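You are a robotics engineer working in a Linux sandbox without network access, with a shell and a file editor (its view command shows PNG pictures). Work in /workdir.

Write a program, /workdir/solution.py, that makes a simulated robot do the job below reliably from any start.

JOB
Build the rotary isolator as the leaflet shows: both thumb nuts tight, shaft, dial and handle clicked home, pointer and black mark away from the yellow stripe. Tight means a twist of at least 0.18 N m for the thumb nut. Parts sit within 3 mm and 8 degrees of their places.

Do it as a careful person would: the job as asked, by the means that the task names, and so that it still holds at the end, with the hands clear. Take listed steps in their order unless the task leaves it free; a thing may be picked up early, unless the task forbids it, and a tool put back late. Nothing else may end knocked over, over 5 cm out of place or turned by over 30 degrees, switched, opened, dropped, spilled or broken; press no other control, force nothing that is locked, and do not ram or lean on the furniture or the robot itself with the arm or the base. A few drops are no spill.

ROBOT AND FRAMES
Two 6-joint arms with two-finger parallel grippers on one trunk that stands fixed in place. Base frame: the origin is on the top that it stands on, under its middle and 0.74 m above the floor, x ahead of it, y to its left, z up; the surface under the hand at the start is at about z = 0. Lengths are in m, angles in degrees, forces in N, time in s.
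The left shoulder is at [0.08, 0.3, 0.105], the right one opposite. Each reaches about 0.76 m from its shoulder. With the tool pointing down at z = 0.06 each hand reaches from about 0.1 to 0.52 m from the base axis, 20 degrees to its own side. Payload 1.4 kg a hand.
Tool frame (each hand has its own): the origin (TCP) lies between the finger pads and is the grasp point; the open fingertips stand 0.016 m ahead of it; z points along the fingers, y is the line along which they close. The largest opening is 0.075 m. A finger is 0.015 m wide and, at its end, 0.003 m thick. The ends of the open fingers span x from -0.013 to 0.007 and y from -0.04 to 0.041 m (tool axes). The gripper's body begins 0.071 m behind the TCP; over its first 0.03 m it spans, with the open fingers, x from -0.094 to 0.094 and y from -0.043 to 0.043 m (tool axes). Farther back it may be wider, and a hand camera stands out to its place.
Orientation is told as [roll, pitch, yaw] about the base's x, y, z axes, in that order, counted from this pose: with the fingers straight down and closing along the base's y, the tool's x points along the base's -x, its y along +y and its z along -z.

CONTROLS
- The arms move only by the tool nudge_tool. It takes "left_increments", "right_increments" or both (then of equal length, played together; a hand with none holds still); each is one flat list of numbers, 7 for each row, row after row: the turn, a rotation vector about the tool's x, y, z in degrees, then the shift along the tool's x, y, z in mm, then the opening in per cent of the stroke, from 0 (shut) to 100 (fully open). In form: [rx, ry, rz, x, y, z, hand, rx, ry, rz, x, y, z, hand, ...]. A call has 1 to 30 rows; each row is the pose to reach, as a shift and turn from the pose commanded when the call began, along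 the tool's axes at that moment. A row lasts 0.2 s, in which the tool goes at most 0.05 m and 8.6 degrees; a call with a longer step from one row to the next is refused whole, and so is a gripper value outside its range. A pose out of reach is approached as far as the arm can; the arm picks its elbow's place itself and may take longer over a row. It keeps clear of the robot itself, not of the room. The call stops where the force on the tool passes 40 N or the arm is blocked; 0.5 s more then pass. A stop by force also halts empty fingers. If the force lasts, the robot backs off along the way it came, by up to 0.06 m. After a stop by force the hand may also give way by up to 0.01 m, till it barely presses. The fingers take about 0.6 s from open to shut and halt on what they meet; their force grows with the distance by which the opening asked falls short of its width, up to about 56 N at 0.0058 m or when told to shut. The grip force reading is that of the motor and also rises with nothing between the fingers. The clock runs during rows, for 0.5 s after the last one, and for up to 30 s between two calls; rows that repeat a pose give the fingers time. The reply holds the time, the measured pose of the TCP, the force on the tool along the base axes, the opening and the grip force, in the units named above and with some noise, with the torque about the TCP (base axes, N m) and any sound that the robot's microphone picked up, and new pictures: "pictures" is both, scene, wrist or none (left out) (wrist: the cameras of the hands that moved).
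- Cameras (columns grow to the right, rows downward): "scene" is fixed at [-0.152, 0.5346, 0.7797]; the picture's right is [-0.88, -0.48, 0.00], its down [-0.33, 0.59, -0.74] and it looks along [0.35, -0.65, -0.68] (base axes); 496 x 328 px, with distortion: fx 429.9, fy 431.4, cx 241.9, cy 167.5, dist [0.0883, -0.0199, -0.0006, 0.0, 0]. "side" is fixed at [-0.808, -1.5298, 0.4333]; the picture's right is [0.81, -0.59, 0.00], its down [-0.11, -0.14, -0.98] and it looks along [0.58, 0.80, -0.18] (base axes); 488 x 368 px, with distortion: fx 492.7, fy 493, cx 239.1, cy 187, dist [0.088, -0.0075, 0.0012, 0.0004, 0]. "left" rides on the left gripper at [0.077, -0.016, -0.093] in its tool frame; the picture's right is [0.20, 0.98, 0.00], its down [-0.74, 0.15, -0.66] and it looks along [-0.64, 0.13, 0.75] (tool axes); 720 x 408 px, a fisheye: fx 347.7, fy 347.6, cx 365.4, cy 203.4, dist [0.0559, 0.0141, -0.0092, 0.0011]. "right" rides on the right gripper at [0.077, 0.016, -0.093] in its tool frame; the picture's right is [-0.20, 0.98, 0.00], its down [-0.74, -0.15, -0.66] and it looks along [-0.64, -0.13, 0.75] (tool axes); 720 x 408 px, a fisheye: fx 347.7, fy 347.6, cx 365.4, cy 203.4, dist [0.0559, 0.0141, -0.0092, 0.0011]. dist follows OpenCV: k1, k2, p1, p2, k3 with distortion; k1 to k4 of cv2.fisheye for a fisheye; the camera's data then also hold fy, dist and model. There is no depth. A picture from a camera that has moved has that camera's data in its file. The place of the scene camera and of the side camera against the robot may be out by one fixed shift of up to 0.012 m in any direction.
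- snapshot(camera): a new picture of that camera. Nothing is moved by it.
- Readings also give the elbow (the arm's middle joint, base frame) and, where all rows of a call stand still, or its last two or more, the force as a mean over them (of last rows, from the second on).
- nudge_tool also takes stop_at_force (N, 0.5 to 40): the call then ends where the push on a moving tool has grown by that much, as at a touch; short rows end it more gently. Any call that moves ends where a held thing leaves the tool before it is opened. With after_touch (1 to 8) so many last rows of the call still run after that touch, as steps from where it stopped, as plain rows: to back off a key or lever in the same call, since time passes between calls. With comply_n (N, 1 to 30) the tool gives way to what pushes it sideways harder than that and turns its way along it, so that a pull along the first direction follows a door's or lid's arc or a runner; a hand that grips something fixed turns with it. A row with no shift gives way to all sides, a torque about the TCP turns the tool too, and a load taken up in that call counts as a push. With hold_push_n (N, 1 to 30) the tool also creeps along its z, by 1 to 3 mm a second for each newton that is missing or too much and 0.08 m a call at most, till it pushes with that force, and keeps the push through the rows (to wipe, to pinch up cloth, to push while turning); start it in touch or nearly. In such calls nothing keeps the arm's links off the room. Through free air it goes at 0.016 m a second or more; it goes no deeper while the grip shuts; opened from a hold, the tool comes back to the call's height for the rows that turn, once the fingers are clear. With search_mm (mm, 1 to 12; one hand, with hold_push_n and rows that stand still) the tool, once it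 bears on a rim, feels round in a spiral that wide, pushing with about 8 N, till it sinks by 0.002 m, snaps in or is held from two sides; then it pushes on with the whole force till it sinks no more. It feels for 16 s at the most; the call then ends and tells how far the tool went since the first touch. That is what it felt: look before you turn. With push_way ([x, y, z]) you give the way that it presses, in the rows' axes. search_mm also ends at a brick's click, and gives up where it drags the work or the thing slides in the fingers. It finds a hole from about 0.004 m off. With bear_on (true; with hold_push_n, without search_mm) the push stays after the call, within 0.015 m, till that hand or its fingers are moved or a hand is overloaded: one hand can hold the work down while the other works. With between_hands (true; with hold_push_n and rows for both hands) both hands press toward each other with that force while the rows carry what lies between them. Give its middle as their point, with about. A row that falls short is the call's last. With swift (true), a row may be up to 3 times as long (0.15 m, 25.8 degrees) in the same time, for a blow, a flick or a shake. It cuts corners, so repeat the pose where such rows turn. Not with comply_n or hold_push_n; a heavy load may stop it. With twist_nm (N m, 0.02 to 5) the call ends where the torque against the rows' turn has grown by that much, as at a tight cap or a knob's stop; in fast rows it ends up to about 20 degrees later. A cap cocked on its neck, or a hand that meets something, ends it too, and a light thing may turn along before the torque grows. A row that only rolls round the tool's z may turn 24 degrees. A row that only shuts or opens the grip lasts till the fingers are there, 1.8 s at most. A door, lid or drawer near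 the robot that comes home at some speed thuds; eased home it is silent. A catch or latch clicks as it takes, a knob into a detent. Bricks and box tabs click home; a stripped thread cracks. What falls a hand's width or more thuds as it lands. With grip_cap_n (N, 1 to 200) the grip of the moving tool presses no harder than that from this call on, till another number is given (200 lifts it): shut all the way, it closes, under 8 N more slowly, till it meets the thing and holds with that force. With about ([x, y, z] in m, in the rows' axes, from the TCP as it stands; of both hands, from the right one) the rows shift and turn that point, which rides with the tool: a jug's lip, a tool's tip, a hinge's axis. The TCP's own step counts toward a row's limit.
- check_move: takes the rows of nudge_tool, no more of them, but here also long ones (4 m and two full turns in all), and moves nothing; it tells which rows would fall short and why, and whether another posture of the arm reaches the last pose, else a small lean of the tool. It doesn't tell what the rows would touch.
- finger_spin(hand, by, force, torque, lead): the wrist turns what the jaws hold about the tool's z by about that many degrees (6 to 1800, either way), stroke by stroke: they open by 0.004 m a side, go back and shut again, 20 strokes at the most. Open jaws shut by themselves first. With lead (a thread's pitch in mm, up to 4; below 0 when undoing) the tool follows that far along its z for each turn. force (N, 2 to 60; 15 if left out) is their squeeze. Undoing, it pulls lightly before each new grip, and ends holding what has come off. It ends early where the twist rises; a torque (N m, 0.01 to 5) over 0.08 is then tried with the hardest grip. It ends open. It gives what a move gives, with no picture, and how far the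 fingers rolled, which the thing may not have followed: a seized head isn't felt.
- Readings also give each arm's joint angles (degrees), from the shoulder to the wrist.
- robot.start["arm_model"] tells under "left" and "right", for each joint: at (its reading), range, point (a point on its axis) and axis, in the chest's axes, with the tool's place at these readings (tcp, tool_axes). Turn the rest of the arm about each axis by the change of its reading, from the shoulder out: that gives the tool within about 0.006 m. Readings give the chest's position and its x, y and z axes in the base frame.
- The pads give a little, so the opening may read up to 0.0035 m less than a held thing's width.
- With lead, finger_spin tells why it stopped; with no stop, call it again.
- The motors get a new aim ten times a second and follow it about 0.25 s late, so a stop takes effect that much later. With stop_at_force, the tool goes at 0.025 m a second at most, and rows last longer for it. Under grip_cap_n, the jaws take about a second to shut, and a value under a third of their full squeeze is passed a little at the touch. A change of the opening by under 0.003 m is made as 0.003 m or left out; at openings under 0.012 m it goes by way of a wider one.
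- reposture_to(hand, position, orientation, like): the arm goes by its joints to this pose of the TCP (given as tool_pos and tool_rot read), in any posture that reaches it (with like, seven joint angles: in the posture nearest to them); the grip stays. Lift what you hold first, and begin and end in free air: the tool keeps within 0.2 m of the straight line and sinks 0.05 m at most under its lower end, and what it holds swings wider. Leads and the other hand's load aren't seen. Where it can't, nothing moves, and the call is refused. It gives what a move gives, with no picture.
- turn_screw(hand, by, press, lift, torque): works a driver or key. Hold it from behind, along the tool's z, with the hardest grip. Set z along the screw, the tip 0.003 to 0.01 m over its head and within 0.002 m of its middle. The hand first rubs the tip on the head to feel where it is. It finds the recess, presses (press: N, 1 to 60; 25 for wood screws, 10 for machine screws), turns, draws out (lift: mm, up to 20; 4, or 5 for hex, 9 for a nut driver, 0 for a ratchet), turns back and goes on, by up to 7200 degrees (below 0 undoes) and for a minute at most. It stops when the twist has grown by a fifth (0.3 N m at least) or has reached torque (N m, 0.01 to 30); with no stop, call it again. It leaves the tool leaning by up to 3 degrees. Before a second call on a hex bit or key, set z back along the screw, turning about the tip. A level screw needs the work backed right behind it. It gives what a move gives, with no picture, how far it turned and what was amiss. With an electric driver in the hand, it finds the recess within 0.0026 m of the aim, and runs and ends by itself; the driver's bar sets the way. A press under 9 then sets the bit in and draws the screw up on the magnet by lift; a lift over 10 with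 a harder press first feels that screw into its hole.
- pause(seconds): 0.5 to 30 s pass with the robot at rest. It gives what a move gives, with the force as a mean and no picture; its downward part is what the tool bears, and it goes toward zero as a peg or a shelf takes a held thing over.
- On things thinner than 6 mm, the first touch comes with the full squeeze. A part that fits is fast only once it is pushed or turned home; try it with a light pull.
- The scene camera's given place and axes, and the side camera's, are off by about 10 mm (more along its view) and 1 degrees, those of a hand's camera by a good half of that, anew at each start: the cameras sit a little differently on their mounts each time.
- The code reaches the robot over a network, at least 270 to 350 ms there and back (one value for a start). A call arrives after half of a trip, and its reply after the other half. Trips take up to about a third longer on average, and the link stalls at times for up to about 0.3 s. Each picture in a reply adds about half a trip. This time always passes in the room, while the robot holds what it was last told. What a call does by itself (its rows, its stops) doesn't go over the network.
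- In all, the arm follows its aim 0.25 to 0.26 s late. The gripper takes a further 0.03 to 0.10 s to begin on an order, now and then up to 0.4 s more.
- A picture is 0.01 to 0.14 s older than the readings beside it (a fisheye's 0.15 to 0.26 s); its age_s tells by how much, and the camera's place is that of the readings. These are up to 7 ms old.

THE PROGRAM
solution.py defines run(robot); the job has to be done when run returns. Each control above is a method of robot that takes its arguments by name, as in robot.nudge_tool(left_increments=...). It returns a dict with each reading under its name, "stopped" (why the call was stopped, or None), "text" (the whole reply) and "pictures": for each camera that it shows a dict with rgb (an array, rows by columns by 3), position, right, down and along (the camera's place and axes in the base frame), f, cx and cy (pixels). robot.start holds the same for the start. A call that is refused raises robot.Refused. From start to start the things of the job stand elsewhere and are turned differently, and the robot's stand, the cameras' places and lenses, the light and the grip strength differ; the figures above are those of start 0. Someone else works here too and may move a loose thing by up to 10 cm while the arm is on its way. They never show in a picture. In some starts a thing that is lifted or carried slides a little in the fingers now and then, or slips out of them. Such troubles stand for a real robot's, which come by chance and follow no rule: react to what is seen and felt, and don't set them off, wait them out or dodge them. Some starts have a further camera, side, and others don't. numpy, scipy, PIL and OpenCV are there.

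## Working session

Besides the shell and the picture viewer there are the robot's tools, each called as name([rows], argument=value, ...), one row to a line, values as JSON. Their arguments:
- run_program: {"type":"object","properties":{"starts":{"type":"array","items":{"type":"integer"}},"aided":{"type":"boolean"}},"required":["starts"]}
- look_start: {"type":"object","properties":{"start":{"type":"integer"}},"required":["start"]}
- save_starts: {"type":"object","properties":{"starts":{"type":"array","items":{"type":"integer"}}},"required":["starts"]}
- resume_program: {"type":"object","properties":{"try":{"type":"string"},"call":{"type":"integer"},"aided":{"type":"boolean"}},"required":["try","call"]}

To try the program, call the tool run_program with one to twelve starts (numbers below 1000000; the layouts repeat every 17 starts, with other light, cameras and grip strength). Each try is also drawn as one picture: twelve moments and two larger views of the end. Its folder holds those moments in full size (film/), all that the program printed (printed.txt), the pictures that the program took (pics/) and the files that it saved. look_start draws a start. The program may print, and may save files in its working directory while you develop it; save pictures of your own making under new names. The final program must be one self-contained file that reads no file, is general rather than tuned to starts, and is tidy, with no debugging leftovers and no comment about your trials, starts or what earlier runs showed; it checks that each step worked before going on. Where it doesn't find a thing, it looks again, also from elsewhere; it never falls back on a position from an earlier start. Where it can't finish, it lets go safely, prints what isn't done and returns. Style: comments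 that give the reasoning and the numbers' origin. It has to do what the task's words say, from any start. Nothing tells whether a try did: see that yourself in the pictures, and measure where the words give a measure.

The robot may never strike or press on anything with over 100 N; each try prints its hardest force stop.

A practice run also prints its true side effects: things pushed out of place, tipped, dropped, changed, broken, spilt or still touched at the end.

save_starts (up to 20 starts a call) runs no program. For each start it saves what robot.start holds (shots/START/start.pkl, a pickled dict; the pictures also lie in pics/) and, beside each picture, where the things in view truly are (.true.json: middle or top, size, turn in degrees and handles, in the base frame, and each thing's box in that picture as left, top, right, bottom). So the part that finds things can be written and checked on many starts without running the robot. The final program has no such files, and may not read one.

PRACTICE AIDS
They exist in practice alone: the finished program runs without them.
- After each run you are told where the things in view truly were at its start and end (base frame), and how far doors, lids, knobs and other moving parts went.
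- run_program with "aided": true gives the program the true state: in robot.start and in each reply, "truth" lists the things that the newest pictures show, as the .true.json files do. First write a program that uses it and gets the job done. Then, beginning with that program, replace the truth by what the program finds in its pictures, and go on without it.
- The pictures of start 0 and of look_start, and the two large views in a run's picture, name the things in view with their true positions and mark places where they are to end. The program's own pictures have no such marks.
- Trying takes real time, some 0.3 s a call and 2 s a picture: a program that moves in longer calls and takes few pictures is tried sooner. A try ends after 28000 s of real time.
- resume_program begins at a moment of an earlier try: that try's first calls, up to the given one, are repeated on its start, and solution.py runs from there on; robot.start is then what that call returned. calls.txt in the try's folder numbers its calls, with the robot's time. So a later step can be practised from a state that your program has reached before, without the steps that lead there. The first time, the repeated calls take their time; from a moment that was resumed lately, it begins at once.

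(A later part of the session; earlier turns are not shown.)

View /workdir/v/a.png

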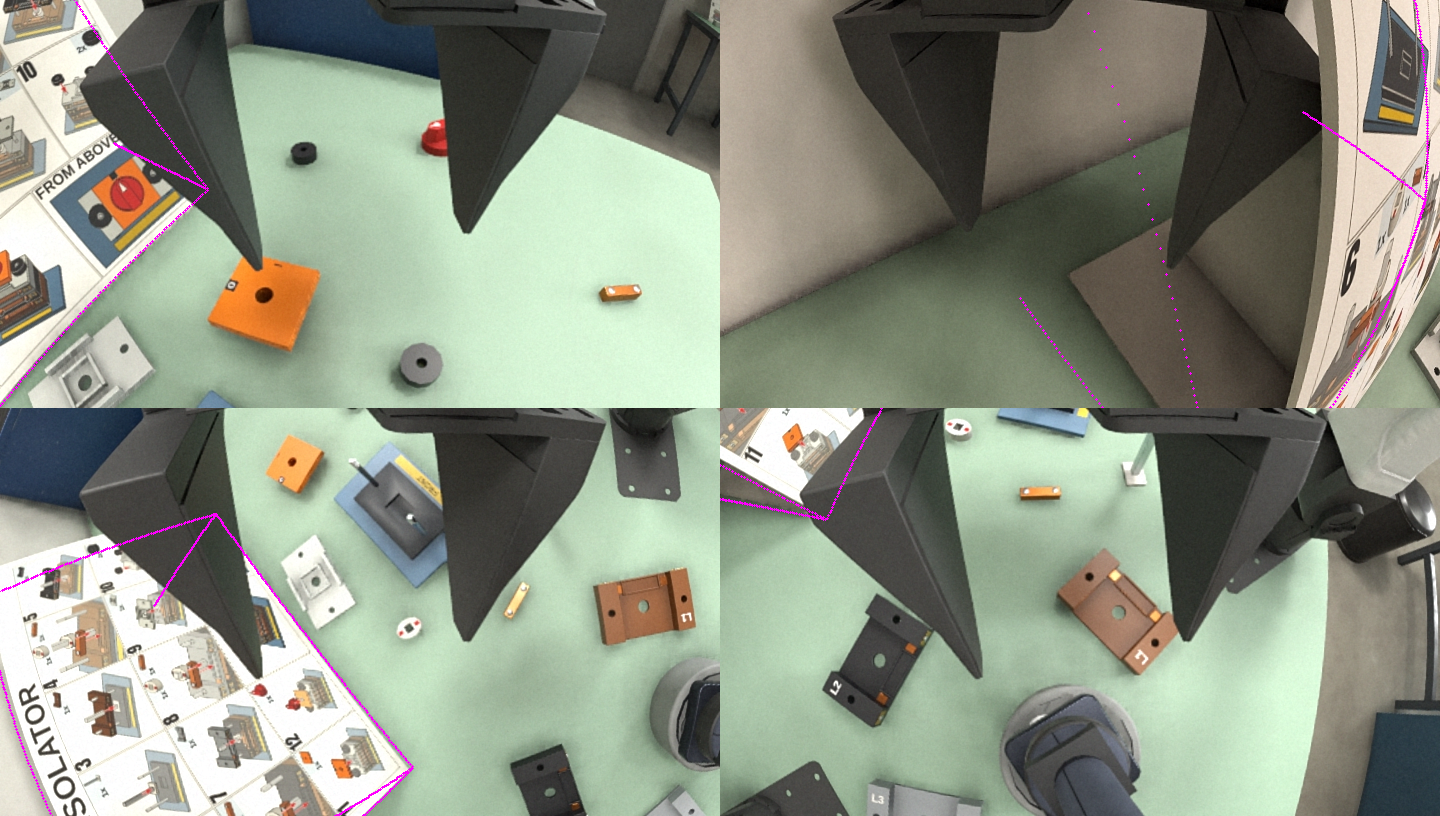

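```bash
cd /workdir; ls; ls dev dev/src; wc -l dev/src/*.py; cat dev/cfg.json; cat dev/build.sh; cat dev/drive.py
```

```text
dev
pics
runs
shots
solution.py
start0
v
dev:
__pycache__
baseM.pkl
build.sh
cal.pkl
calfit.py
calmodel.py
cfg.json
deckV.pkl
dimfit.py
drive.py
ed.py
ex.py
exps.py
fake.py
fingfit.py
fingfit2.py
fitparts.py
kin.py
lg.sh
m0.py
mont.py
rec.py
show.py
snap.py
sol.py
src
t1.py
t10.py
t11.py
t12.py
t13.py
t14.py
t15.py
t16.py
t17.py
t18.py
t19.py
t2.py
t20.py
t21.py
t22.py
t3.py
t4.py
t5.py
t6.py
t7.py
t8.py
t9.py
truth.py
vis.py
walls.py

dev/src:
a_maths.py
b_shapes.py
c_arm.py
d_picture.py
e_world.py
f_moves.py
g_hands.py
h_job.py
i_nuts.py
    85 dev/src/a_maths.py
   227 dev/src/b_shapes.py
   191 dev/src/c_arm.py
   234 dev/src/d_picture.py
   391 dev/src/e_world.py
   299 dev/src/f_moves.py
   286 dev/src/g_hands.py
   181 dev/src/h_job.py
    72 dev/src/i_nuts.py
  1966 total
{"until":0}
#!/bin/bash
cd /workdir/dev; cat src/*.py > sol.py
"""development driver: optional resume from a checkpoint, optional last step"""
import json, traceback, rec
from sol import *
TOP = Tightener
def run(robot):
    cfg = json.load(open('/workdir/dev/cfg.json')); R = rec.Rec(robot); rec.record_snaps()
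    try:
        if cfg.get('ck'):
            job = rec.restore(R, '/workdir/runs/' + cfg['ck'])
            job.steps = leaflet_steps(); job.__class__ = TOP
            for t in job.things: t.shape = SHAPES[t.kind]
        else:
            job = TOP(R); job.explore(); job.done = 0; rec.checkpoint(job, 'e')
        if cfg.get('exp'):
            import exps; getattr(exps, cfg['exp'])(job, R)
        else:
          for step in job.steps[job.done:cfg.get('until', 99)]:
            for attempt in range(3):
                try:
                    rec.say('STEP', job.done, step.kind)
                    seat = job.fetch(step)
                    if not attempt: rec.checkpoint(job, f'{job.done}h')
                    job.fit(job.fitter, step, seat); break
                except Trouble as e:
                    print('TROUBLE', e); rec.say('TROUBLE', e)
            else: break
            job.done += 1; rec.checkpoint(job, f'{job.done}')
    except Exception: traceback.print_exc()
    for n, k, o in R.log[1:]:
        if 'pictures' in o: o['pictures'] = None
    R.save(); rec.save_snaps()
```

```bash
cd /workdir; cat dev/src/a_maths.py dev/src/b_shapes.py dev/src/c_arm.py
```

```text
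"""Build the rotary isolator of the leaflet."""
import itertools

import cv2
import numpy as np
from scipy.spatial import ConvexHull, cKDTree
from scipy.spatial.transform import Rotation

# Lengths are millimetres and angles radians; the robot's units are met only at its calls.
DEG = np.pi / 180
UP = np.array([0.0, 0.0, 1.0])
FINGERS_DOWN = np.diag([-1.0, 1.0, -1.0])       # the tool's axes at roll = pitch = yaw = 0


# --------------------------------------------------------------------------- poses (4 x 4)

def pose(turn=(0, 0, 0), at=(0, 0, 0)):
    """Pose from a rotation vector and a place; stacks of either give a stack of poses."""
    turn, at = np.broadcast_arrays(np.asarray(turn, float), np.asarray(at, float))
    out = np.zeros(turn.shape[:-1] + (4, 4))
    out[..., :3, :3] = Rotation.from_rotvec(turn.reshape(-1, 3).copy()).as_matrix().reshape(turn.shape + (3,))
    out[..., :3, 3], out[..., 3, 3] = at, 1
    return out


def frame(axes, at):
    """Pose from three nearly square axes (columns) and a place."""
    u, _, v = np.linalg.svd(axes)
    out = pose(at=at)
    out[:3, :3] = u @ v
    return out


def shift(x=0.0, y=0.0, z=0.0, yaw=0.0):
    return pose((0, 0, yaw), (x, y, z))


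def twist(v):
    """Pose from six numbers: shift, then rotation vector."""
    return pose(v[..., 3:], v[..., :3])


def untwist(m):
    turn = Rotation.from_matrix(m[..., :3, :3].reshape(-1, 3, 3)).as_rotvec()
    return np.concatenate([m[..., :3, 3], turn.reshape(m.shape[:-2] + (3,))], -1)


def invert(m):
    out = np.zeros_like(m)
    out[..., :3, :3] = np.swapaxes(m[..., :3, :3], -1, -2)
    out[..., :3, 3] = -(out[..., :3, :3] @ m[..., :3, 3:])[..., 0]
    out[..., 3, 3] = 1
    return out


def place(m, points):
    """The points carried by a pose, or by each of a stack of poses."""
    return points @ np.swapaxes(m[..., :3, :3], -1, -2) + m[..., None, :3, 3]


def skew(a):
    return np.array([[0, -a[2], a[1]], [a[2], 0, -a[0]], [-a[1], a[0], 0.0]])


def adjoint(m):
    """Turns a small twist in the frame m into the same motion told in m's parent."""
    r = m[:3, :3]
    return np.block([[r, skew(m[:3, 3]) @ r], [np.zeros((3, 3)), r]])


def norm(v):
    return np.linalg.norm(v, axis=-1)


def yaw_of(m):
    return np.arctan2(m[..., 1, 0], m[..., 0, 0])


def wrap(angle, period=2 * np.pi):
    return (angle + period / 2) % period - period / 2


def spreads(mm, degrees):
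    """Six standard deviations of a pose; each argument is one number or three."""
    return np.r_[np.ones(3) * mm, np.ones(3) * degrees * DEG]


# --------------------------------------------------------------------------- shapes

class Solids:
    """A union of convex solids, each the hull of its corners."""

    def __init__(self, corner_sets):
        self.corner_sets = [np.asarray(c, float) for c in corner_sets]
        planes = [np.unique(ConvexHull(c).equations.round(6), axis=0) for c in self.corner_sets]
        self.first = np.cumsum([0] + [len(p) for p in planes[:-1]])
        self.normals, self.offsets = np.vstack(planes)[:, :3], np.vstack(planes)[:, 3]
        self.corners = np.vstack(self.corner_sets)
        self.middle = (self.corners.min(0) + self.corners.max(0)) / 2
        self.radius = norm(self.corners - self.middle).max()

    def distance(self, points):
        """Distance to the nearest solid, below 0 inside; near edges it errs on the small side."""
        above = (points @ self.normals.T + self.offsets).astype(np.float32)
        return np.maximum.reduceat(above, self.first, axis=-1).min(-1)

    def hides(self, eye, points, grow=-0.1):
        """Whether the line from the eye to each point runs through a solid."""
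        rate = (points - eye) @ self.normals.T
        rate[rate == 0] = 1e-12
        cut = (grow - self.offsets - self.normals @ eye) / rate
        enters = np.maximum.reduceat(np.where(rate < 0, cut, 0), self.first, axis=1)
        leaves = np.minimum.reduceat(np.where(rate > 0, cut, 1), self.first, axis=1)
        return ((enters < leaves) & (enters < 1) & (leaves > 0)).any(1)


def rect(width, depth, x=0.0, y=0.0):
    return np.array([[-width, -depth], [width, -depth], [width, depth], [-width, depth]]) / 2 + [x, y]


def oval(width, depth=None, x=0.0, y=0.0, sides=16):
    a = np.arange(sides) * 2 * np.pi / sides
    return np.c_[np.cos(a) * width / 2 + x, np.sin(a) * (depth or width) / 2 + y]


def raised(outline, *heights):
    return np.vstack([np.c_[outline, np.full(len(outline), z)] for z in heights])


def outward(outline):
    side = np.roll(outline, -1, 0) - outline
    return np.c_[side[:, 1], -side[:, 0], np.zeros(len(side))] / norm(side)[:, None]


def inset(outline, points):
    """How far each point lies inside a convex outline, seen from above."""
    normals = outward(outline)[:, :2]
    return ((normals * outline).sum(1) - points[:, :2] @ normals.T).min(1)


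def along(a, b, step):
    n = max(1, int(norm(b - a) / step + 0.437))
    return a + (np.arange(n)[:, None] + 0.5) / n * (b - a)


class Shape(Solids):
    """A part as upright prisms (outline, foot, top, colour) with flat marks (outline, height,
    colour) on their upper faces; a mark without colour is a hole.  It is sampled into edge
    points, which a pose is fitted to, and into coloured skin points, which tell parts apart."""

    def __init__(self, prisms, marks=(), step=2.5, holes_below=()):
        super().__init__([raised(outline, foot, top) for outline, foot, top, _ in prisms])
        self.sample_edges(prisms, marks, holes_below, step)
        self.sample_skin(prisms, marks, holes_below, step)
        _, one_per_cell = np.unique((self.points / 4).round(), axis=0, return_index=True)
        self.hull_points = self.points[one_per_cell]
        self.top = self.corners[:, 2].max()
        wider = (self.corners[:, None, :2] + oval(16, sides=8)).reshape(-1, 2)
        wider = wider[ConvexHull(wider).vertices]
        self.ring = raised(np.vstack([along(a, b, 4) for a, b in zip(wider, np.roll(wider, 1, 0))]), 0)

    def sample_edges(self, prisms, marks, holes_below, step):
        lines = []                                  # from, to, the normals of the two faces
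        for outline, foot, top, _ in prisms:
            low, high, normals = raised(outline, foot), raised(outline, top), outward(outline)
            for i in range(len(outline)):
                lines += [(high[i - 1], high[i], UP, normals[i - 1]),
                          (low[i - 1], low[i], -UP, normals[i - 1]),
                          (low[i], high[i], normals[i - 1], normals[i])]
        for outline, z, side in [m[:2] + (UP,) for m in marks] + [h + (-UP,) for h in holes_below]:
            ring = raised(outline, z)
            lines += [(ring[i - 1], ring[i], side, side) for i in range(len(ring))]
        rows = [(p, (b - a) / norm(b - a), n1, n2) for a, b, n1, n2 in lines for p in along(a, b, step)]
        points, ways, n1, n2 = map(np.array, zip(*rows))
        # An edge of a prism is none of the part where a neighbour covers it or carries its face on.
        one, other, both = (self.distance(points + 0.1 * v) < 0 for v in (n1 - n2, n2 - n1, n1 + n2))
        keep = ~((one != other) & ~both | one & other & both) | (n1 == n2).all(1)
        self.points, self.ways, self.faces = points[keep], ways[keep], (n1[keep], n2[keep])
        self.rounded = ((n1 * n2).sum(1) > 0.8)[keep] & (np.abs(self.ways[:, 2]) > 0.5)

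    def sample_skin(self, prisms, marks, holes_below, step):
        def fill(outline, z, pitch, margin):
            low, high = outline.min(0), outline.max(0)
            xs, ys = (along(low[k:k + 1], high[k:k + 1], pitch)[:, 0] for k in (0, 1))
            grid = raised(np.array(list(itertools.product(xs, ys))), z)
            return grid[inset(outline, grid) > margin]

        patches = []                                # points, normal, colour, whether it is a mark
        for outline, foot, top, colour in prisms:
            patches += [(fill(outline, top, 2 * step, 0.7), UP, colour, False),
                        (fill(outline, foot, 2 * step, 0.7), -UP, colour, False)]
            heights = along(np.array([foot]), np.array([top]), 2 * step)[:, 0]
            for i, normal in enumerate(outward(outline)):
                side = along(outline[i], outline[(i + 1) % len(outline)], 2 * step)
                patches.append((raised(side, *heights), normal, colour, False))
        rows = []
        for points, normal, colour, _ in patches:
            bare = self.distance(points + 0.1 * normal) > 0
            for outline, z, *_ in list(marks) + list(holes_below):
                bare &= (points[:, 2] != z) | (inset(outline, points) < -0.7)
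            rows += [(p, normal, colour, False) for p in points[bare]]
        for outline, z, colour in marks:
            if colour:
                pitch = max(1.5, np.ptp(outline, axis=0).prod() ** 0.5 / 4)
                rows += [(p, UP, colour, True) for p in fill(outline, z, pitch, 0.6)]
        self.skin, self.skin_normals, self.skin_colours, self.marked = map(np.array, zip(*rows))

    def edges_seen_from(self, eye):
        """Edge points in view; the seams of a rounded side count only as its outline."""
        one, other = (((eye - self.points) * n).sum(1) > 0 for n in self.faces)
        index = np.flatnonzero(np.where(self.rounded, one != other, one | other))
        return index[~self.hides(eye, self.points[index])]

    def skin_seen_from(self, eye):
        sight = eye - self.skin
        index = np.flatnonzero((sight * self.skin_normals).sum(1) > 0.3 * norm(sight))
        return index[~self.hides(eye, self.skin[index])]


# Each part's origin is the middle of its foot; its -y side faces the yellow stripe when it is
# built in.  The sizes were measured in close pictures of the parts.
STUD_X, STUD_TOP, BLOCK_TOP = 38.0, 83.0, 16.0
DECK_HEIGHT, DECK_FLOOR, SLOT_Y = 16.0, 4.0, -20.0


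def frame_walls(width, depth, wall, y, foot, top, colour):
    return ([(rect(width, wall, 0, y + s * (depth - wall) / 2), foot, top, colour) for s in (-1, 1)]
            + [(rect(wall, depth - 2 * wall, s * (width - wall) / 2, y), foot, top, colour) for s in (-1, 1)])


def deck_shape(colour):
    blocks = [(rect(19, 56, s * 37.5), DECK_FLOOR, DECK_HEIGHT, colour) for s in (-1, 1)]
    holes = [oval(7.1, x=-STUD_X), oval(7.1, x=STUD_X), oval(12)]
    return Shape([(rect(94, 56), 0, DECK_FLOOR, colour)] + blocks
                 + frame_walls(40, 13.5, 1.5, SLOT_Y, DECK_FLOOR, DECK_FLOOR + 3, colour),
                 [(holes[0], DECK_HEIGHT, None), (holes[1], DECK_HEIGHT, None), (holes[2], DECK_FLOOR, None)]
                 + [(rect(7, 9, s * 24.5, SLOT_Y), DECK_FLOOR, "copper") for s in (-1, 1)],
                 holes_below=[(h, 0) for h in holes])


def plate_shape():
    holes = [oval(6.9, x=-STUD_X), oval(6.9, x=STUD_X), oval(11.8)]
    ribs = [(rect(44, 4, 0, s * 26), 5, 13, "white") for s in (-1, 1)]
    return Shape([(rect(94, 56), 0, 5, "white")] + ribs + frame_walls(30, 30, 2.5, 0, 5, 9.7, "white"),
                 [(h, 5, None) for h in holes], holes_below=[(h, 0) for h in holes])


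SHAPES = {
    "base": Shape([(rect(140, 90), 0, 6, "blue"), (rect(94, 56), 6, BLOCK_TOP, "black")]
                  + [(oval(5.4, x=s * STUD_X), BLOCK_TOP, STUD_TOP, "steel") for s in (-1, 1)],
                  [(rect(26.8, 20.8), BLOCK_TOP, "black"), (rect(95, 10, 0, -37.2), 6, "yellow")], step=3),
    "shaft": Shape([(rect(26, 20), 0, 6, "white"), (rect(7.6, 7.6), 6, 93.6, "steel")], step=2),
    "brown deck": deck_shape("brown"),
    "black deck": deck_shape("black"),
    "grey deck": deck_shape("grey"),
    "cam": Shape([(oval(19, 26, sides=28), 0, 11, "white")],
                 [(rect(8.4, 8.4), 11, None)] + [(rect(4, 5, 0, s * 9.4), 11, "red") for s in (-1, 1)],
                 step=1.3, holes_below=[(rect(8.4, 8.4), 0)]),
    "bridge": Shape([(rect(36, 8.9), 0, 8.9, "copper")],
                    [(oval(6, x=s * 13.4, sides=10), 8.9, "rivet") for s in (-1, 1)], step=1.3),
    "end plate": plate_shape(),
    "nut": Shape([(oval(26, sides=12), 3, 13, "black"), (oval(12, sides=12), 0, 3, "brass")],
                 [(oval(6.5), 13, None)], step=1.3),
    "dial": Shape([(rect(56, 56), 15.5, 24, "orange"), (rect(24, 24), 0, 15.5, "orange")],
                  [(oval(12), 24, None), (rect(8, 8, 0, 24), 24, "ink")], step=2),
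    "handle": Shape([(oval(38, sides=32), 0, 12, "red"),
                     (np.array([[-6, -19], [6, -19], [6, 11.5], [0, 19.5], [-6, 11.5]]), 12, 29, "red")],
                    [(np.array([[-3.8, 4], [3.8, 4], [0, 18]]), 29, "white")], step=1.5),
}

# The gripper in the tool's frame, from the robot's description and pictures of the hand.  A
# finger is a wedge that widens to -x and thickens outward; its y counts from its pad.
TIP_Z = 16.0
STROKE = 75.0
FINGER_SECTIONS = [raised(np.array([[back, pad], [front, pad], [front, outer], [back, outer]]), z)
                   for z, back, front, pad, outer in ((TIP_Z + 0.5, -7, 5.5, 0, 3), (-11, -30.5, 6, 0, 8),
                                                      (-35, -53, 6.3, 1, 18), (-50, -74, 6.5, 1.5, 24),
                                                      (-58, -94, 6.5, 1.5, 25), (-71, -94, 6.5, 1.5, 25))]
FINGER = Solids([np.vstack(pair) for pair in zip(FINGER_SECTIONS, FINGER_SECTIONS[1:])])
HAND_BODY = Solids([raised(rect(102, 86, -43), -101, -71),          # rails
                    raised(rect(80, 76, -43), -200, -101),          # motor
                    raised(rect(80, 40, 35), -135, -105),           # the camera's bracket
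                    raised(rect(36, 68, 84), -122, -84)])           # the camera, of either hand


def wire(solids, step):
    """Points on the edges of four-sided solids."""
    pairs = [(i, (i + 1) % 4 + 4 * (i // 4)) for i in range(8)] + [(i, i + 4) for i in range(4)]
    return np.vstack([solids.corners] + [along(c[i], c[j], step) for c in solids.corner_sets
                                         for i, j in pairs if norm(c[i] - c[j]) > step])


FINGER_POINTS, BODY_POINTS = np.unique(wire(FINGER, 11), axis=0), wire(HAND_BODY, 30)


def hand_points(opening):
    finger = FINGER_POINTS + [0, opening / 2, 0]
    return np.vstack([finger, finger * [1, -1, 1], BODY_POINTS])


def hand_distance(points, opening):
    """Distance of points (tool frame) from the gripper."""
    folded = points.copy()
    folded[..., 1] = np.abs(points[..., 1]) - opening / 2
    return np.minimum(FINGER.distance(folded), HAND_BODY.distance(points))


def fingers_hide(eye, points, opening, grow):
    """Whether a finger stands between the eye and each point (tool frame)."""
    root = [0, opening / 2, 0]
    return np.any([FINGER.hides(eye * side - root, points * side - root, grow)
                   for side in ([1, 1, 1], [1, -1, 1])], axis=0)


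# --------------------------------------------------------------------------- arms

JOINTS = [0, 1, 3, 4, 5, 6]                     # the third of the seven readings is no joint
ROW_MM, ROW_TURN = 36.0, 7.5 * DEG              # a row may take 50 mm and 8.6 degrees
JOINT_MARGIN = 1.5 * DEG
STICTION = np.array([0.02, 0.18, 0.09, 0.25, 0.17, 0.28]) * DEG     # how far behind its aim a joint stays


class Arm:
    """One arm: its kinematics, what has been learnt of their errors, and its calls.

    `q` always means joint angles as the motors read them.  The true joints differ from them by
    offsets and by sag under gravity, and the arm's foot is shifted and tilted: these are its 6, 4
    and 6 `errors`.  `rest` is what that model leaves over near the present posture, and `mount`
    is the true place of the camera on the hand."""

    def __init__(self, robot, side):
        self.robot, self.side = robot, side
        start, model = robot.start, robot.start["arm_model"][side]
        chest = frame(np.array(start["chest axes"]).T, np.array(start["chest position"]) * 1000)
        self.home = np.array(model["at"])[JOINTS] * DEG
        self.low, self.high = (np.array(model["range"])[JOINTS] * DEG + [JOINT_MARGIN, -JOINT_MARGIN]).T
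        self.pivots = place(chest, np.array(model["point"])[JOINTS] * 1000)
        self.axes = np.array(model["axis"])[JOINTS] @ chest[:3, :3].T
        self.axes /= norm(self.axes)[:, None]
        self.home_tool = chest @ frame(np.array(model["tool_axes"]).T, np.array(model["tcp"]) * 1000)
        self.shoulder = self.pivots[0] * [1, 1, 0]
        self.errors, self.rest = np.zeros(16), pose()
        self.command, self.held, self.width, self.slack = 100.0, None, 0.0, np.zeros(6)
        self.note(start)
        camera = start["pictures"][side]
        axes = np.c_[camera["right"], camera["down"], camera["along"]]
        self.mount = invert(self.read) @ frame(axes, np.array(camera["position"]) * 1000)
        self.lens, self.q_looked = Lens(camera), self.q

    # ---- kinematics; all of it takes stacks of postures

    def chain(self, q):
        """Tool pose, joint pivots and joint axes at these angles."""
        angle = np.asarray(q) - self.home
        m = np.broadcast_to(np.eye(4), angle.shape[:-1] + (4, 4))
        pivots, axes = [], []
        for i, (pivot, axis) in enumerate(zip(self.pivots, self.axes)):
            pivots.append(m[..., :3, :3] @ pivot + m[..., :3, 3])
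            axes.append(m[..., :3, :3] @ axis)
            k = np.zeros((4, 4))
            k[:3, :3], k[:3, 3] = skew(axis), np.cross(pivot, axis)
            a = angle[..., i, None, None]
            m = m @ (np.eye(4) + np.sin(a) * k + (1 - np.cos(a)) * (k @ k))
        return m @ self.home_tool, np.stack(pivots, -2), np.stack(axes, -2)

    def loads(self, q):
        """Rough gravity torques (N m) on joints 2 to 5, for links of 0.7 to 1.3 kg."""
        tool, pivots, axes = self.chain(q)
        weights = [((pivots[..., 1, :] + pivots[..., 2, :]) / 2, 0.013, 1),
                   ((pivots[..., 2, :] + pivots[..., 3, :]) / 2, 0.010, 2),
                   (pivots[..., 4, :], 0.007, 3), ((pivots[..., 5, :] + tool[..., :3, 3]) / 2, 0.007, 5)]
        return np.stack([sum(w * (np.cross(UP, c - pivots[..., j, :]) * axes[..., j, :]).sum(-1)
                             for c, w, link in weights if link >= j) for j in range(1, 5)], -1)

    def true_joints(self, q):
        out = q + self.errors[:6]
        out[..., 1:5] += self.errors[6:10] * self.loads(q)
        return out

    @property
    def foot(self):
        return pose(at=self.shoulder) @ twist(self.errors[10:]) @ pose(at=-self.shoulder)

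    def tool_at(self, q):
        return self.foot @ self.chain(self.true_joints(q))[0] @ self.rest

    def sensitivity(self):
        """How the true tool pose (a twist in its own frame) depends on `errors`."""
        tool, pivots, axes = self.chain(self.true_joints(self.q))
        rates = np.c_[np.cross(axes, tool[:3, 3] - pivots) @ tool[:3, :3], axes @ tool[:3, :3]].T
        return np.c_[rates, rates[:, 1:5] * self.loads(self.q), adjoint(invert(tool) @ pose(at=self.shoulder))]

    def descend_on(self, goals, q, rounds, low=-np.inf, high=np.inf, turn_weight=200.0):
        """Damped Newton steps on the plain chain; returns the angles and what is still missing."""
        weight = np.r_[1, 1, 1, [turn_weight] * 3]
        for _ in range(rounds):
            tool, pivots, axes = self.chain(q)
            miss = untwist(goals @ invert(tool))
            miss[..., :3] = goals[..., :3, 3] - tool[..., :3, 3]
            miss *= weight
            if np.abs(miss).max() < 0.02:
                break
            rates = np.concatenate([np.cross(axes, tool[..., None, :3, 3] - pivots), axes], -1) * weight
            pull = (rates @ miss[..., None])[..., 0]
            rates = rates * ~((q <= low) & (pull < 0) | (q >= high) & (pull > 0))[..., None]
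            normal = rates @ np.swapaxes(rates, -1, -2) + 10 * np.eye(6)
            step = np.linalg.solve(normal, rates @ miss[..., None])[..., 0]
            q = np.clip(q + step * np.minimum(1, 0.5 / (np.abs(step).max(-1, keepdims=True) + 1e-9)), low, high)
        return q, norm(miss)

    def solve(self, goals, seed=None, turn_weight=200.0):
        """Angles that bring the true tool to the goals, and whether they get there."""
        goals = invert(self.foot) @ goals @ invert(self.rest)
        if seed is None:
            wrist = place(goals, np.array([[-43.0, 0, -150]]))[..., 0, :] - self.shoulder
            q = np.broadcast_to(self.home, goals.shape[:-2] + (6,)).copy()
            bearing, mirror = np.arctan2(wrist[..., 1], wrist[..., 0]), np.sign(self.axes[0, 2])
            q[..., 0] = mirror * bearing
            q[..., 5] = mirror * wrap(bearing - np.arctan2(-goals[..., 0, 1], goals[..., 1, 1]))
            q = self.descend_on(goals, q, 8)[0]
        else:
            q = np.broadcast_to(seed, goals.shape[:-2] + (6,))
        for rounds in (6, 3):
            off = self.true_joints(q) - q
            q, miss = self.descend_on(goals, np.clip(q, self.low, self.high) + off, rounds,
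                                      self.low + off, self.high + off, turn_weight)
            q = q - off
        return q, miss < 0.5

    @property
    def tool(self):
        return self.tool_at(self.q)

    # ---- calls

    def note(self, reply):
        """Take over the readings of a reply."""
        def get(name):
            return np.array(reply[f"{self.side}_{name}"], float)

        turn = Rotation.from_euler("xyz", get("tool_rot"), degrees=True).as_matrix()
        self.read = frame(turn @ FINGERS_DOWN, get("tool_pos") * 1000)
        # The pose is told more finely than the angles, so these are refined to match it.
        self.q = self.descend_on(self.read, get("joint angles")[JOINTS] * DEG, 4)[0]
        self.aim = self.read
        self.opening, self.force = float(get("width")) * 1000, get("contact_force")
        self.reply = reply

    def rows(self, poses):
        steps = untwist(invert(self.aim) @ poses)
        for last, turn in zip(steps[:, 3:], steps[1:, 3:]):
            if norm(turn - last) > np.pi:       # go on past half a turn rather than flip over
                turn *= 1 - 2 * np.pi / norm(turn)
        return np.c_[steps[:, 3:] / DEG, steps[:, :3], np.full(len(steps), self.command)]

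    def play(self, path, still=0, picture=False, pressing=False, opening=None, at_row=None, **options):
        """Run through the postures, a row each, then stand for `still` rows.  The fingers go to
        the `opening`, if any, `at_row` or else at the end.  Returns whether all rows ran.  Rows count
        from the pose last commanded, which is taken to be the one measured: that works off
        friction and sag.  Only while `pressing` do the two differ."""
        poses, before = self.chain(np.vstack([path] + [path[-1:]] * still))[0], self.q
        commands = np.full(len(poses), self.command)
        if opening is not None:
            commands[len(path) if at_row is None else at_row:] = min(100.0, 100 * opening / STROKE)
        while len(poses):
            # Rotation vectors stretch as they grow; a new call begins before a step gets too long.
            rows = self.rows(poses[:30])
            far = norm(np.diff(rows[:, :3], axis=0, prepend=0)) > (25 if options.get("swift") else 8.5)
            count = max(1, far.argmax()) if far.any() else len(far)
            rows[:count, 6], self.command = commands[:count], commands[count - 1]
            now, poses, commands = poses[:count], poses[count:], commands[count:]
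            arguments = {f"{self.side}_increments": rows[:count].round(3).ravel().tolist(), **options}
            if picture and not len(poses):
                arguments["pictures"] = "wrist"
            self.note(self.robot.nudge_tool(**arguments))
            if self.reply["stopped"]:
                return False
            if pressing or len(poses):
                self.aim = now[-1]
        moved = np.abs(self.q - before) > 0.04 * DEG
        last = path[-1] - (path[-2] if len(path) > 1 else before)
        self.slack = np.where(moved, np.sign(last) * STICTION, (self.slack + path[-1] - before).clip(-STICTION, STICTION))
        return True

    def eased(self, q):
        """What to ask for so that the joints, with their friction, stop at q."""
        way = q - self.q
        return q + (np.abs(way) > 0.04 * DEG) * (np.sign(way) * STICTION - self.slack)

    def between(self, a, b, pace=1.0):
        """Postures from a (left out) to b, evenly spaced and no more than a row apart."""
        fine = self.chain(np.linspace(a, b, 9))[0]
        steps = untwist(invert(fine[:-1]) @ fine[1:])
        rows = 8 * max(norm(steps[:, :3]).max() / ROW_MM, norm(steps[:, 3:]).max() / ROW_TURN) / pace
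        return np.linspace(a, b, int(rows) + 2)[1:]

    def line(self, goal, step):
        """Postures on the straight way of the true tool to the goal, or None if out of reach."""
        tool = self.tool
        way = untwist(invert(tool) @ goal)
        count = int(max(norm(way[:3]) / step, norm(way[3:]) / ROW_TURN)) + 1
        path, reached = self.solve(tool @ twist(np.linspace(0 * way, way, count + 1)[1:]), self.q)
        return path if reached.all() else None
```

```bash
cd /workdir; cat dev/src/d_picture.py
```

```text
# --------------------------------------------------------------------------- pictures

class Lens:
    """OpenCV's fisheye model of a hand camera."""

    def __init__(self, data):
        self.focal, self.centre = np.array([data["f"], data["fy"]]), np.array([data["cx"], data["cy"]])
        self.k, self.size = np.array(data["dist"]), np.array(data["rgb"].shape[1::-1])

    def stretch(self, angle):
        a2, k = angle * angle, self.k
        return 1 + a2 * (k[0] + a2 * (k[1] + a2 * (k[2] + a2 * k[3])))

    def project(self, points):
        radius = np.hypot(points[..., 0], points[..., 1]) + 1e-9
        angle = np.minimum(np.arctan2(radius, points[..., 2]), 1.5)
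        return points[..., :2] * (angle * self.stretch(angle) / radius)[..., None] * self.focal + self.centre

    def rays(self, pixels):
        flat = (np.asarray(pixels, float) - self.centre) / self.focal
        angle = radius = norm(flat) + 1e-9
        for _ in range(6):
            angle = radius / self.stretch(angle)
        return np.concatenate([flat * (np.sin(angle) / radius)[..., None], np.cos(angle)[..., None]], -1)

    def shows(self, pixels, border=3):
        return ((pixels > border) & (pixels < self.size - 1 - border)).all(-1)


# A colour is the logarithms of red/green, blue/green and brightness, less those of the table
# nearby, which takes out light and colour cast.  Listed are middle and spread of each paint.
COLOURS = {
    "white": ((0.20, 0.15, 0.15), (0.14, 0.14, 0.35)), "grey": ((0.17, 0.18, -0.15), (0.14, 0.14, 0.35)),
    "black": ((0.17, 0.16, -1.00), (0.16, 0.16, 0.45)), "ink": ((0.30, 0.10, -0.70), (0.25, 0.25, 0.80)),
    "brown": ((0.60, -0.10, -0.60), (0.22, 0.22, 0.50)), "red": ((1.15, 0.15, -0.55), (0.50, 0.20, 0.55)),
    "orange": ((0.75, -0.75, -0.30), (0.28, 0.45, 0.55)), "copper": ((0.75, -0.60, -0.40), (0.35, 0.45, 0.70)),
    "blue": ((-0.10, 0.40, -0.25), (0.18, 0.18, 0.45)), "yellow": ((0.35, -0.80, -0.20), (0.20, 0.40, 0.50)),
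    "rivet": ((0.25, 0.10, 0.10), (0.20, 0.20, 0.60)), "brass": ((0.40, -0.50, -0.50), (0.30, 0.40, 0.80)),
}
PAD = 70                                        # pixels round the maps, for shifted look-ups
EDGE_WAYS = 8


def sample(image, pixels, how=cv2.INTER_LINEAR):
    pixels = pixels.astype(np.float32)
    return cv2.remap(image, pixels[..., 0], pixels[..., 1], how, borderMode=cv2.BORDER_REPLICATE)


class Picture:
    """A hand camera's picture with maps of its colours and of its edges by direction."""

    def __init__(self, data):
        self.lens, self.rgb = Lens(data), data["rgb"].astype(np.float32)
        smooth = cv2.GaussianBlur(self.rgb, (0, 0), 0.8)
        logs = np.log(smooth + 12)
        tint, light = logs[..., ::2] - logs[..., 1:2], logs.mean(2)
        # Under any cast the table has some 20 % more green than it has red and blue.
        green = (tint.sum(2) < -0.2) & (np.abs(tint[..., 0] - tint[..., 1]) < 0.45) & (light > 4.3)
        tint -= np.median(tint[green], axis=0) if green.sum() > 500 else -0.2
        self.table = (norm(tint) < 0.11) & (light > 3.9)
        weight = cv2.resize(self.table.astype(np.float32), None, fx=0.125, fy=0.125, interpolation=cv2.INTER_AREA)
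        lit = cv2.resize(light * self.table, weight.shape[::-1], interpolation=cv2.INTER_AREA)
        usual = lit.sum() / (weight.sum() + 1e-6)
        nearby = (cv2.GaussianBlur(lit, (0, 0), 4) + 0.02 * usual) / (cv2.GaussianBlur(weight, (0, 0), 4) + 0.02)
        self.colours = np.dstack([tint, light - cv2.resize(nearby, light.shape[::-1])])
        gx, gy = cv2.Sobel(smooth, -1, 1, 0) / 8, cv2.Sobel(smooth, -1, 0, 1) / 8
        xx, xy, yy = (gx * gx).sum(2), (gx * gy).sum(2), (gy * gy).sum(2)
        self.layers = {}
        ways = np.arange(EDGE_WAYS) * np.pi / EDGE_WAYS
        across = [np.sqrt(np.maximum(c * c * xx + 2 * c * s * xy + s * s * yy, 0))
                  for c, s in zip(np.cos(ways).tolist(), np.sin(ways).tolist())]
        for k in range(EDGE_WAYS):
            sharp = cv2.dilate(np.maximum(across[k] - across[k - EDGE_WAYS // 2], 0), np.ones((2, 2)))
            self.layers[k] = np.pad(sharp / (sharp + 5), PAD, constant_values=0.2)

    def likeness(self, colour):
        """How well each pixel matches a paint, 0 to 1."""
        if colour not in self.layers:
            middle, spread = np.float32(COLOURS[colour])
            off = (((self.colours - middle) / spread) ** 2).sum(2)
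            self.layers[colour] = np.pad(~self.table / (1 + (off / 3) ** 2), PAD, constant_values=0.3)
        return self.layers[colour][PAD:-PAD, PAD:-PAD]

    def look_up(self, keys, pixels, shifts):
        """Mean of the named maps at the pixels, for each shift of them all."""
        width = self.rgb.shape[1] + 2 * PAD
        cells, moves = (pixels.round().astype(int) + PAD) @ [1, width], shifts @ [1, width]
        total = np.zeros(len(shifts))
        for key in np.unique(keys).tolist():
            if key not in self.layers:
                self.likeness(key)
            total += self.layers[key].ravel()[cells[keys == key, None] + moves].sum(0)
        return total / max(len(keys), 1)

    def edges_near(self, pixels, normals, reach):
        """Offset along each normal to the likeliest edge within reach, and its contrast."""
        steps = np.arange(-reach - 1.5, reach + 1.51, 0.5)
        line = pixels[:, None] + steps[:, None] * normals[:, None]
        beside = normals[:, None, ::-1] * [-1, 1]
        profile = sum(sample(self.rgb, line + a * beside, cv2.INTER_CUBIC) for a in (-1.5, -0.5, 0.5, 1.5)) / 4
        slope = norm(profile[:, 3:] + profile[:, 2:-1] - profile[:, 1:-2] - profile[:, :-3]) / 2
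        steps = (steps[3:] + steps[:-3]) / 2
        peak = (slope[:, 1:-1] >= slope[:, 2:]) & (slope[:, 1:-1] > slope[:, :-2])
        merit = peak * np.sqrt(slope[:, 1:-1]) * np.exp(-0.5 * (steps[1:-1] / (0.6 * reach)) ** 2)
        best, row = merit.argmax(1) + 1, np.arange(len(pixels))
        a, b, c = slope[row, best - 1], slope[row, best], slope[row, best + 1]
        found = merit.max(1) > 0
        return found * (steps[best] + 0.25 * (a - c) / np.minimum(a - 2 * b + c, -1e-6)), found * b


class Sight:
    """What a picture should show of a shape that stands at `view` in the camera's frame.
    `hidden` tells which points of that frame other things cover."""

    def __init__(self, picture, shape, view, hidden, most=500):
        self.picture, self.shape, self.view, self.hidden = picture, shape, view, hidden
        eye = invert(view)[:3, 3]
        edges, skin = shape.edges_seen_from(eye), shape.skin_seen_from(eye)
        skin = skin[shape.skin_colours[skin] != "steel"]        # steel mirrors what is round it
        edges = edges[::len(edges) // most + 1]
        skin = skin[shape.marked[skin] | (np.arange(len(skin)) % (2 * len(skin) // most + 1) == 0)]
        points = place(view, np.vstack([shape.points[edges], shape.skin[skin]]))
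        clear = picture.lens.shows(picture.lens.project(points))
        clear[clear] = ~hidden(points[clear])
        self.edges, self.skin = edges[clear[:len(edges)]], skin[clear[len(edges):]]
        self.share, self.shows_marks = len(self.edges) / max(len(edges), 1), shape.marked[self.skin].sum() > 3

    def outline(self, view):
        """Edge points in the camera's frame, their pixels and the edges' normals there."""
        points = place(view, self.shape.points[self.edges])
        pixels = self.picture.lens.project(points)
        way = self.picture.lens.project(points + 0.1 * self.shape.ways[self.edges] @ view[:3, :3].T) - pixels
        return points, pixels, way[:, ::-1] * [1, -1] / (norm(way)[:, None] + 1e-9)

    def merits(self, view, shifts):
        """Agreement of edges, of the body's colour and of the marks, for each shift in pixels."""
        picture, shape, limit = self.picture, self.shape, self.picture.lens.size - 1
        _, pixels, normals = self.outline(view)
        ways = (np.arctan2(normals[:, 1], normals[:, 0]) * EDGE_WAYS / np.pi).round().astype(int) % EDGE_WAYS
        edges = picture.look_up(ways, pixels.clip(0, limit), shifts)
        pixels = picture.lens.project(place(view, shape.skin[self.skin])).clip(0, limit)
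        colours, marked = shape.skin_colours[self.skin], shape.marked[self.skin]
        body = picture.look_up(colours[~marked], pixels[~marked], shifts) if (~marked).sum() > 3 else edges + 0.1
        marks = picture.look_up(colours[marked], pixels[marked], shifts) if self.shows_marks else 0.8 * body
        return edges, body, marks

    def slide(self, view, reach):
        """The best of the views shifted across the picture by up to `reach` pixels, with its merit."""
        best, reach = np.zeros(2, int), min(int(reach), PAD - 5)
        for span, step in ((reach, 3), (2, 1)) if reach > 6 else ((reach, 1),):
            line = np.arange(-(span // step), span // step + 1) * step
            shifts = best + np.stack(np.meshgrid(line, line), -1).reshape(-1, 2)
            edges, body, marks = self.merits(view, shifts)
            merit = 0.5 * edges + 0.35 * body + 0.15 * marks
            best = shifts[merit.argmax()]
        middle = self.outline(view)[1].mean(0)
        a, b = self.picture.lens.rays([middle, middle + best])
        moved = pose(at=(b - a) * norm(place(view, self.shape.points[self.edges]).mean(0))) @ view
        return merit.max(), moved

    def rates(self, view, points, pixels, directions):
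        """Motion of the pixels along these directions for each part of a twist of the shape."""
        project = self.picture.lens.project
        pull = np.stack([((project(points + 0.01 * a) - pixels) * directions).sum(1) / 0.01 for a in view[:3, :3].T], 1)
        return np.c_[pull, np.cross(self.shape.points[self.edges], pull)]


class Fit:
    """A pose fitted to the edges of a picture, from `start`, drawn toward `expected` as the
    covariance says.  `offset` and `noise` are what the edges alone tell, against `expected`."""

    def __init__(self, sight, start, expected, covariance, reaches=(5, 4, 3, 2, 2)):
        view, stiffness = start, np.linalg.inv(covariance)
        self.merit = self.edge_merit = self.body_merit = self.mark_merit = 0.0
        for turn, reach in enumerate(reaches):
            if turn in (0, 3):
                sight = Sight(sight.picture, sight.shape, view, sight.hidden)
            if len(sight.edges) < 15:
                return
            points, pixels, normals = sight.outline(view)
            off, contrast = sight.picture.edges_near(pixels, normals, reach)
            rates, lone = sight.rates(view, points, pixels, normals), self.lone(pixels, normals)
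            trust, scale = lone * contrast ** 2 / (contrast ** 2 + 50), max(0.35, reach / 5)
            offset, step = untwist(invert(expected) @ view), np.zeros(6)
            for _ in range(4):
                weight = trust / (1 + ((off - rates @ step) / scale) ** 2) / (2 * scale) ** 2
                information, pull = (rates.T * weight) @ rates, (rates.T * weight) @ off
                step = np.linalg.solve(information + stiffness, pull - stiffness @ offset)
            view = view @ twist(step)
        loose = np.linalg.inv(information + np.diag(spreads(100, 60) ** -2))
        self.view, self.sight = view, sight
        self.offset = offset + step + loose @ (pull - information @ step)
        # Errors along one edge go together, and the shapes are true to about 0.1 mm.
        ray = view[:3, :3].T @ view[:3, 3]
        self.noise = 3 * loose + np.diag(spreads(0.08, 0.15) ** 2)
        self.noise[:3, :3] += np.outer(ray, ray) * 0.003 ** 2
        self.edge_merit = (trust * np.exp(-(off - rates @ step) ** 2)).sum() / max(lone.sum(), 1)
        _, self.body_merit, self.mark_merit = (m[0] for m in sight.merits(view, np.zeros((1, 2), int)))
        self.merit = 0.5 * self.edge_merit + 0.3 * self.body_merit + 0.2 * self.mark_merit

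    @staticmethod
    def lone(pixels, normals):
        """Edge points with no parallel edge so near that the two would blur into one."""
        a, b = cKDTree(pixels).query_pairs(4.0, output_type="ndarray").T
        apart = np.abs(((pixels[a] - pixels[b]) * normals[a]).sum(1))
        beside = np.abs(((pixels[a] - pixels[b]) * normals[b]).sum(1))
        close = (np.abs((normals[a] * normals[b]).sum(1)) > 0.95) & (np.minimum(apart, beside) > 0.7) & (apart < 2.3)
        out = np.ones(len(pixels), bool)
        out[a[close]] = out[b[close]] = False
        return out


class FingerOutline:
    """The edges of the open fingers that their own camera sees, as measured in pictures; they
    stand in for a Shape, to find where the camera sits on the hand."""

    LINES = (((5.1, 0, 16), (5.6, 3, 17.2)), ((5.6, 3, 17.2), (5.8, 7.8, -11)), ((5.8, 7.8, -11), (6, 21.8, -45)),
             ((5.1, 0, 16), (6.3, 3.15, -50)), ((5.1, 0, 16), (-6.7, 0.3, 16)),
             ((-6.7, 0.3, 16), (-28.7, 1, -9)), ((-28.7, 1, -9), (-52.3, 2.8, -35)))

    def __init__(self, opening):
        lines = [(np.array(line) + [0, opening / 2 - 0.3, 0]) * [1, s, 1] for line in self.LINES for s in (1, -1)]
        rows = [(p, (b - a) / norm(b - a)) for a, b in lines for p in along(a, b, 2.0)]
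        self.points, self.ways = map(np.array, zip(*rows))
        self.skin = np.array([(5.7, s * (opening / 2 + 3.5), z) for z in range(-30, 0, 3) for s in (1, -1)])
        self.skin_colours, self.marked = np.full(len(self.skin), "black"), np.zeros(len(self.skin), bool)

    def edges_seen_from(self, eye):
        return np.arange(len(self.points))

    def skin_seen_from(self, eye):
        return np.arange(len(self.skin))
```

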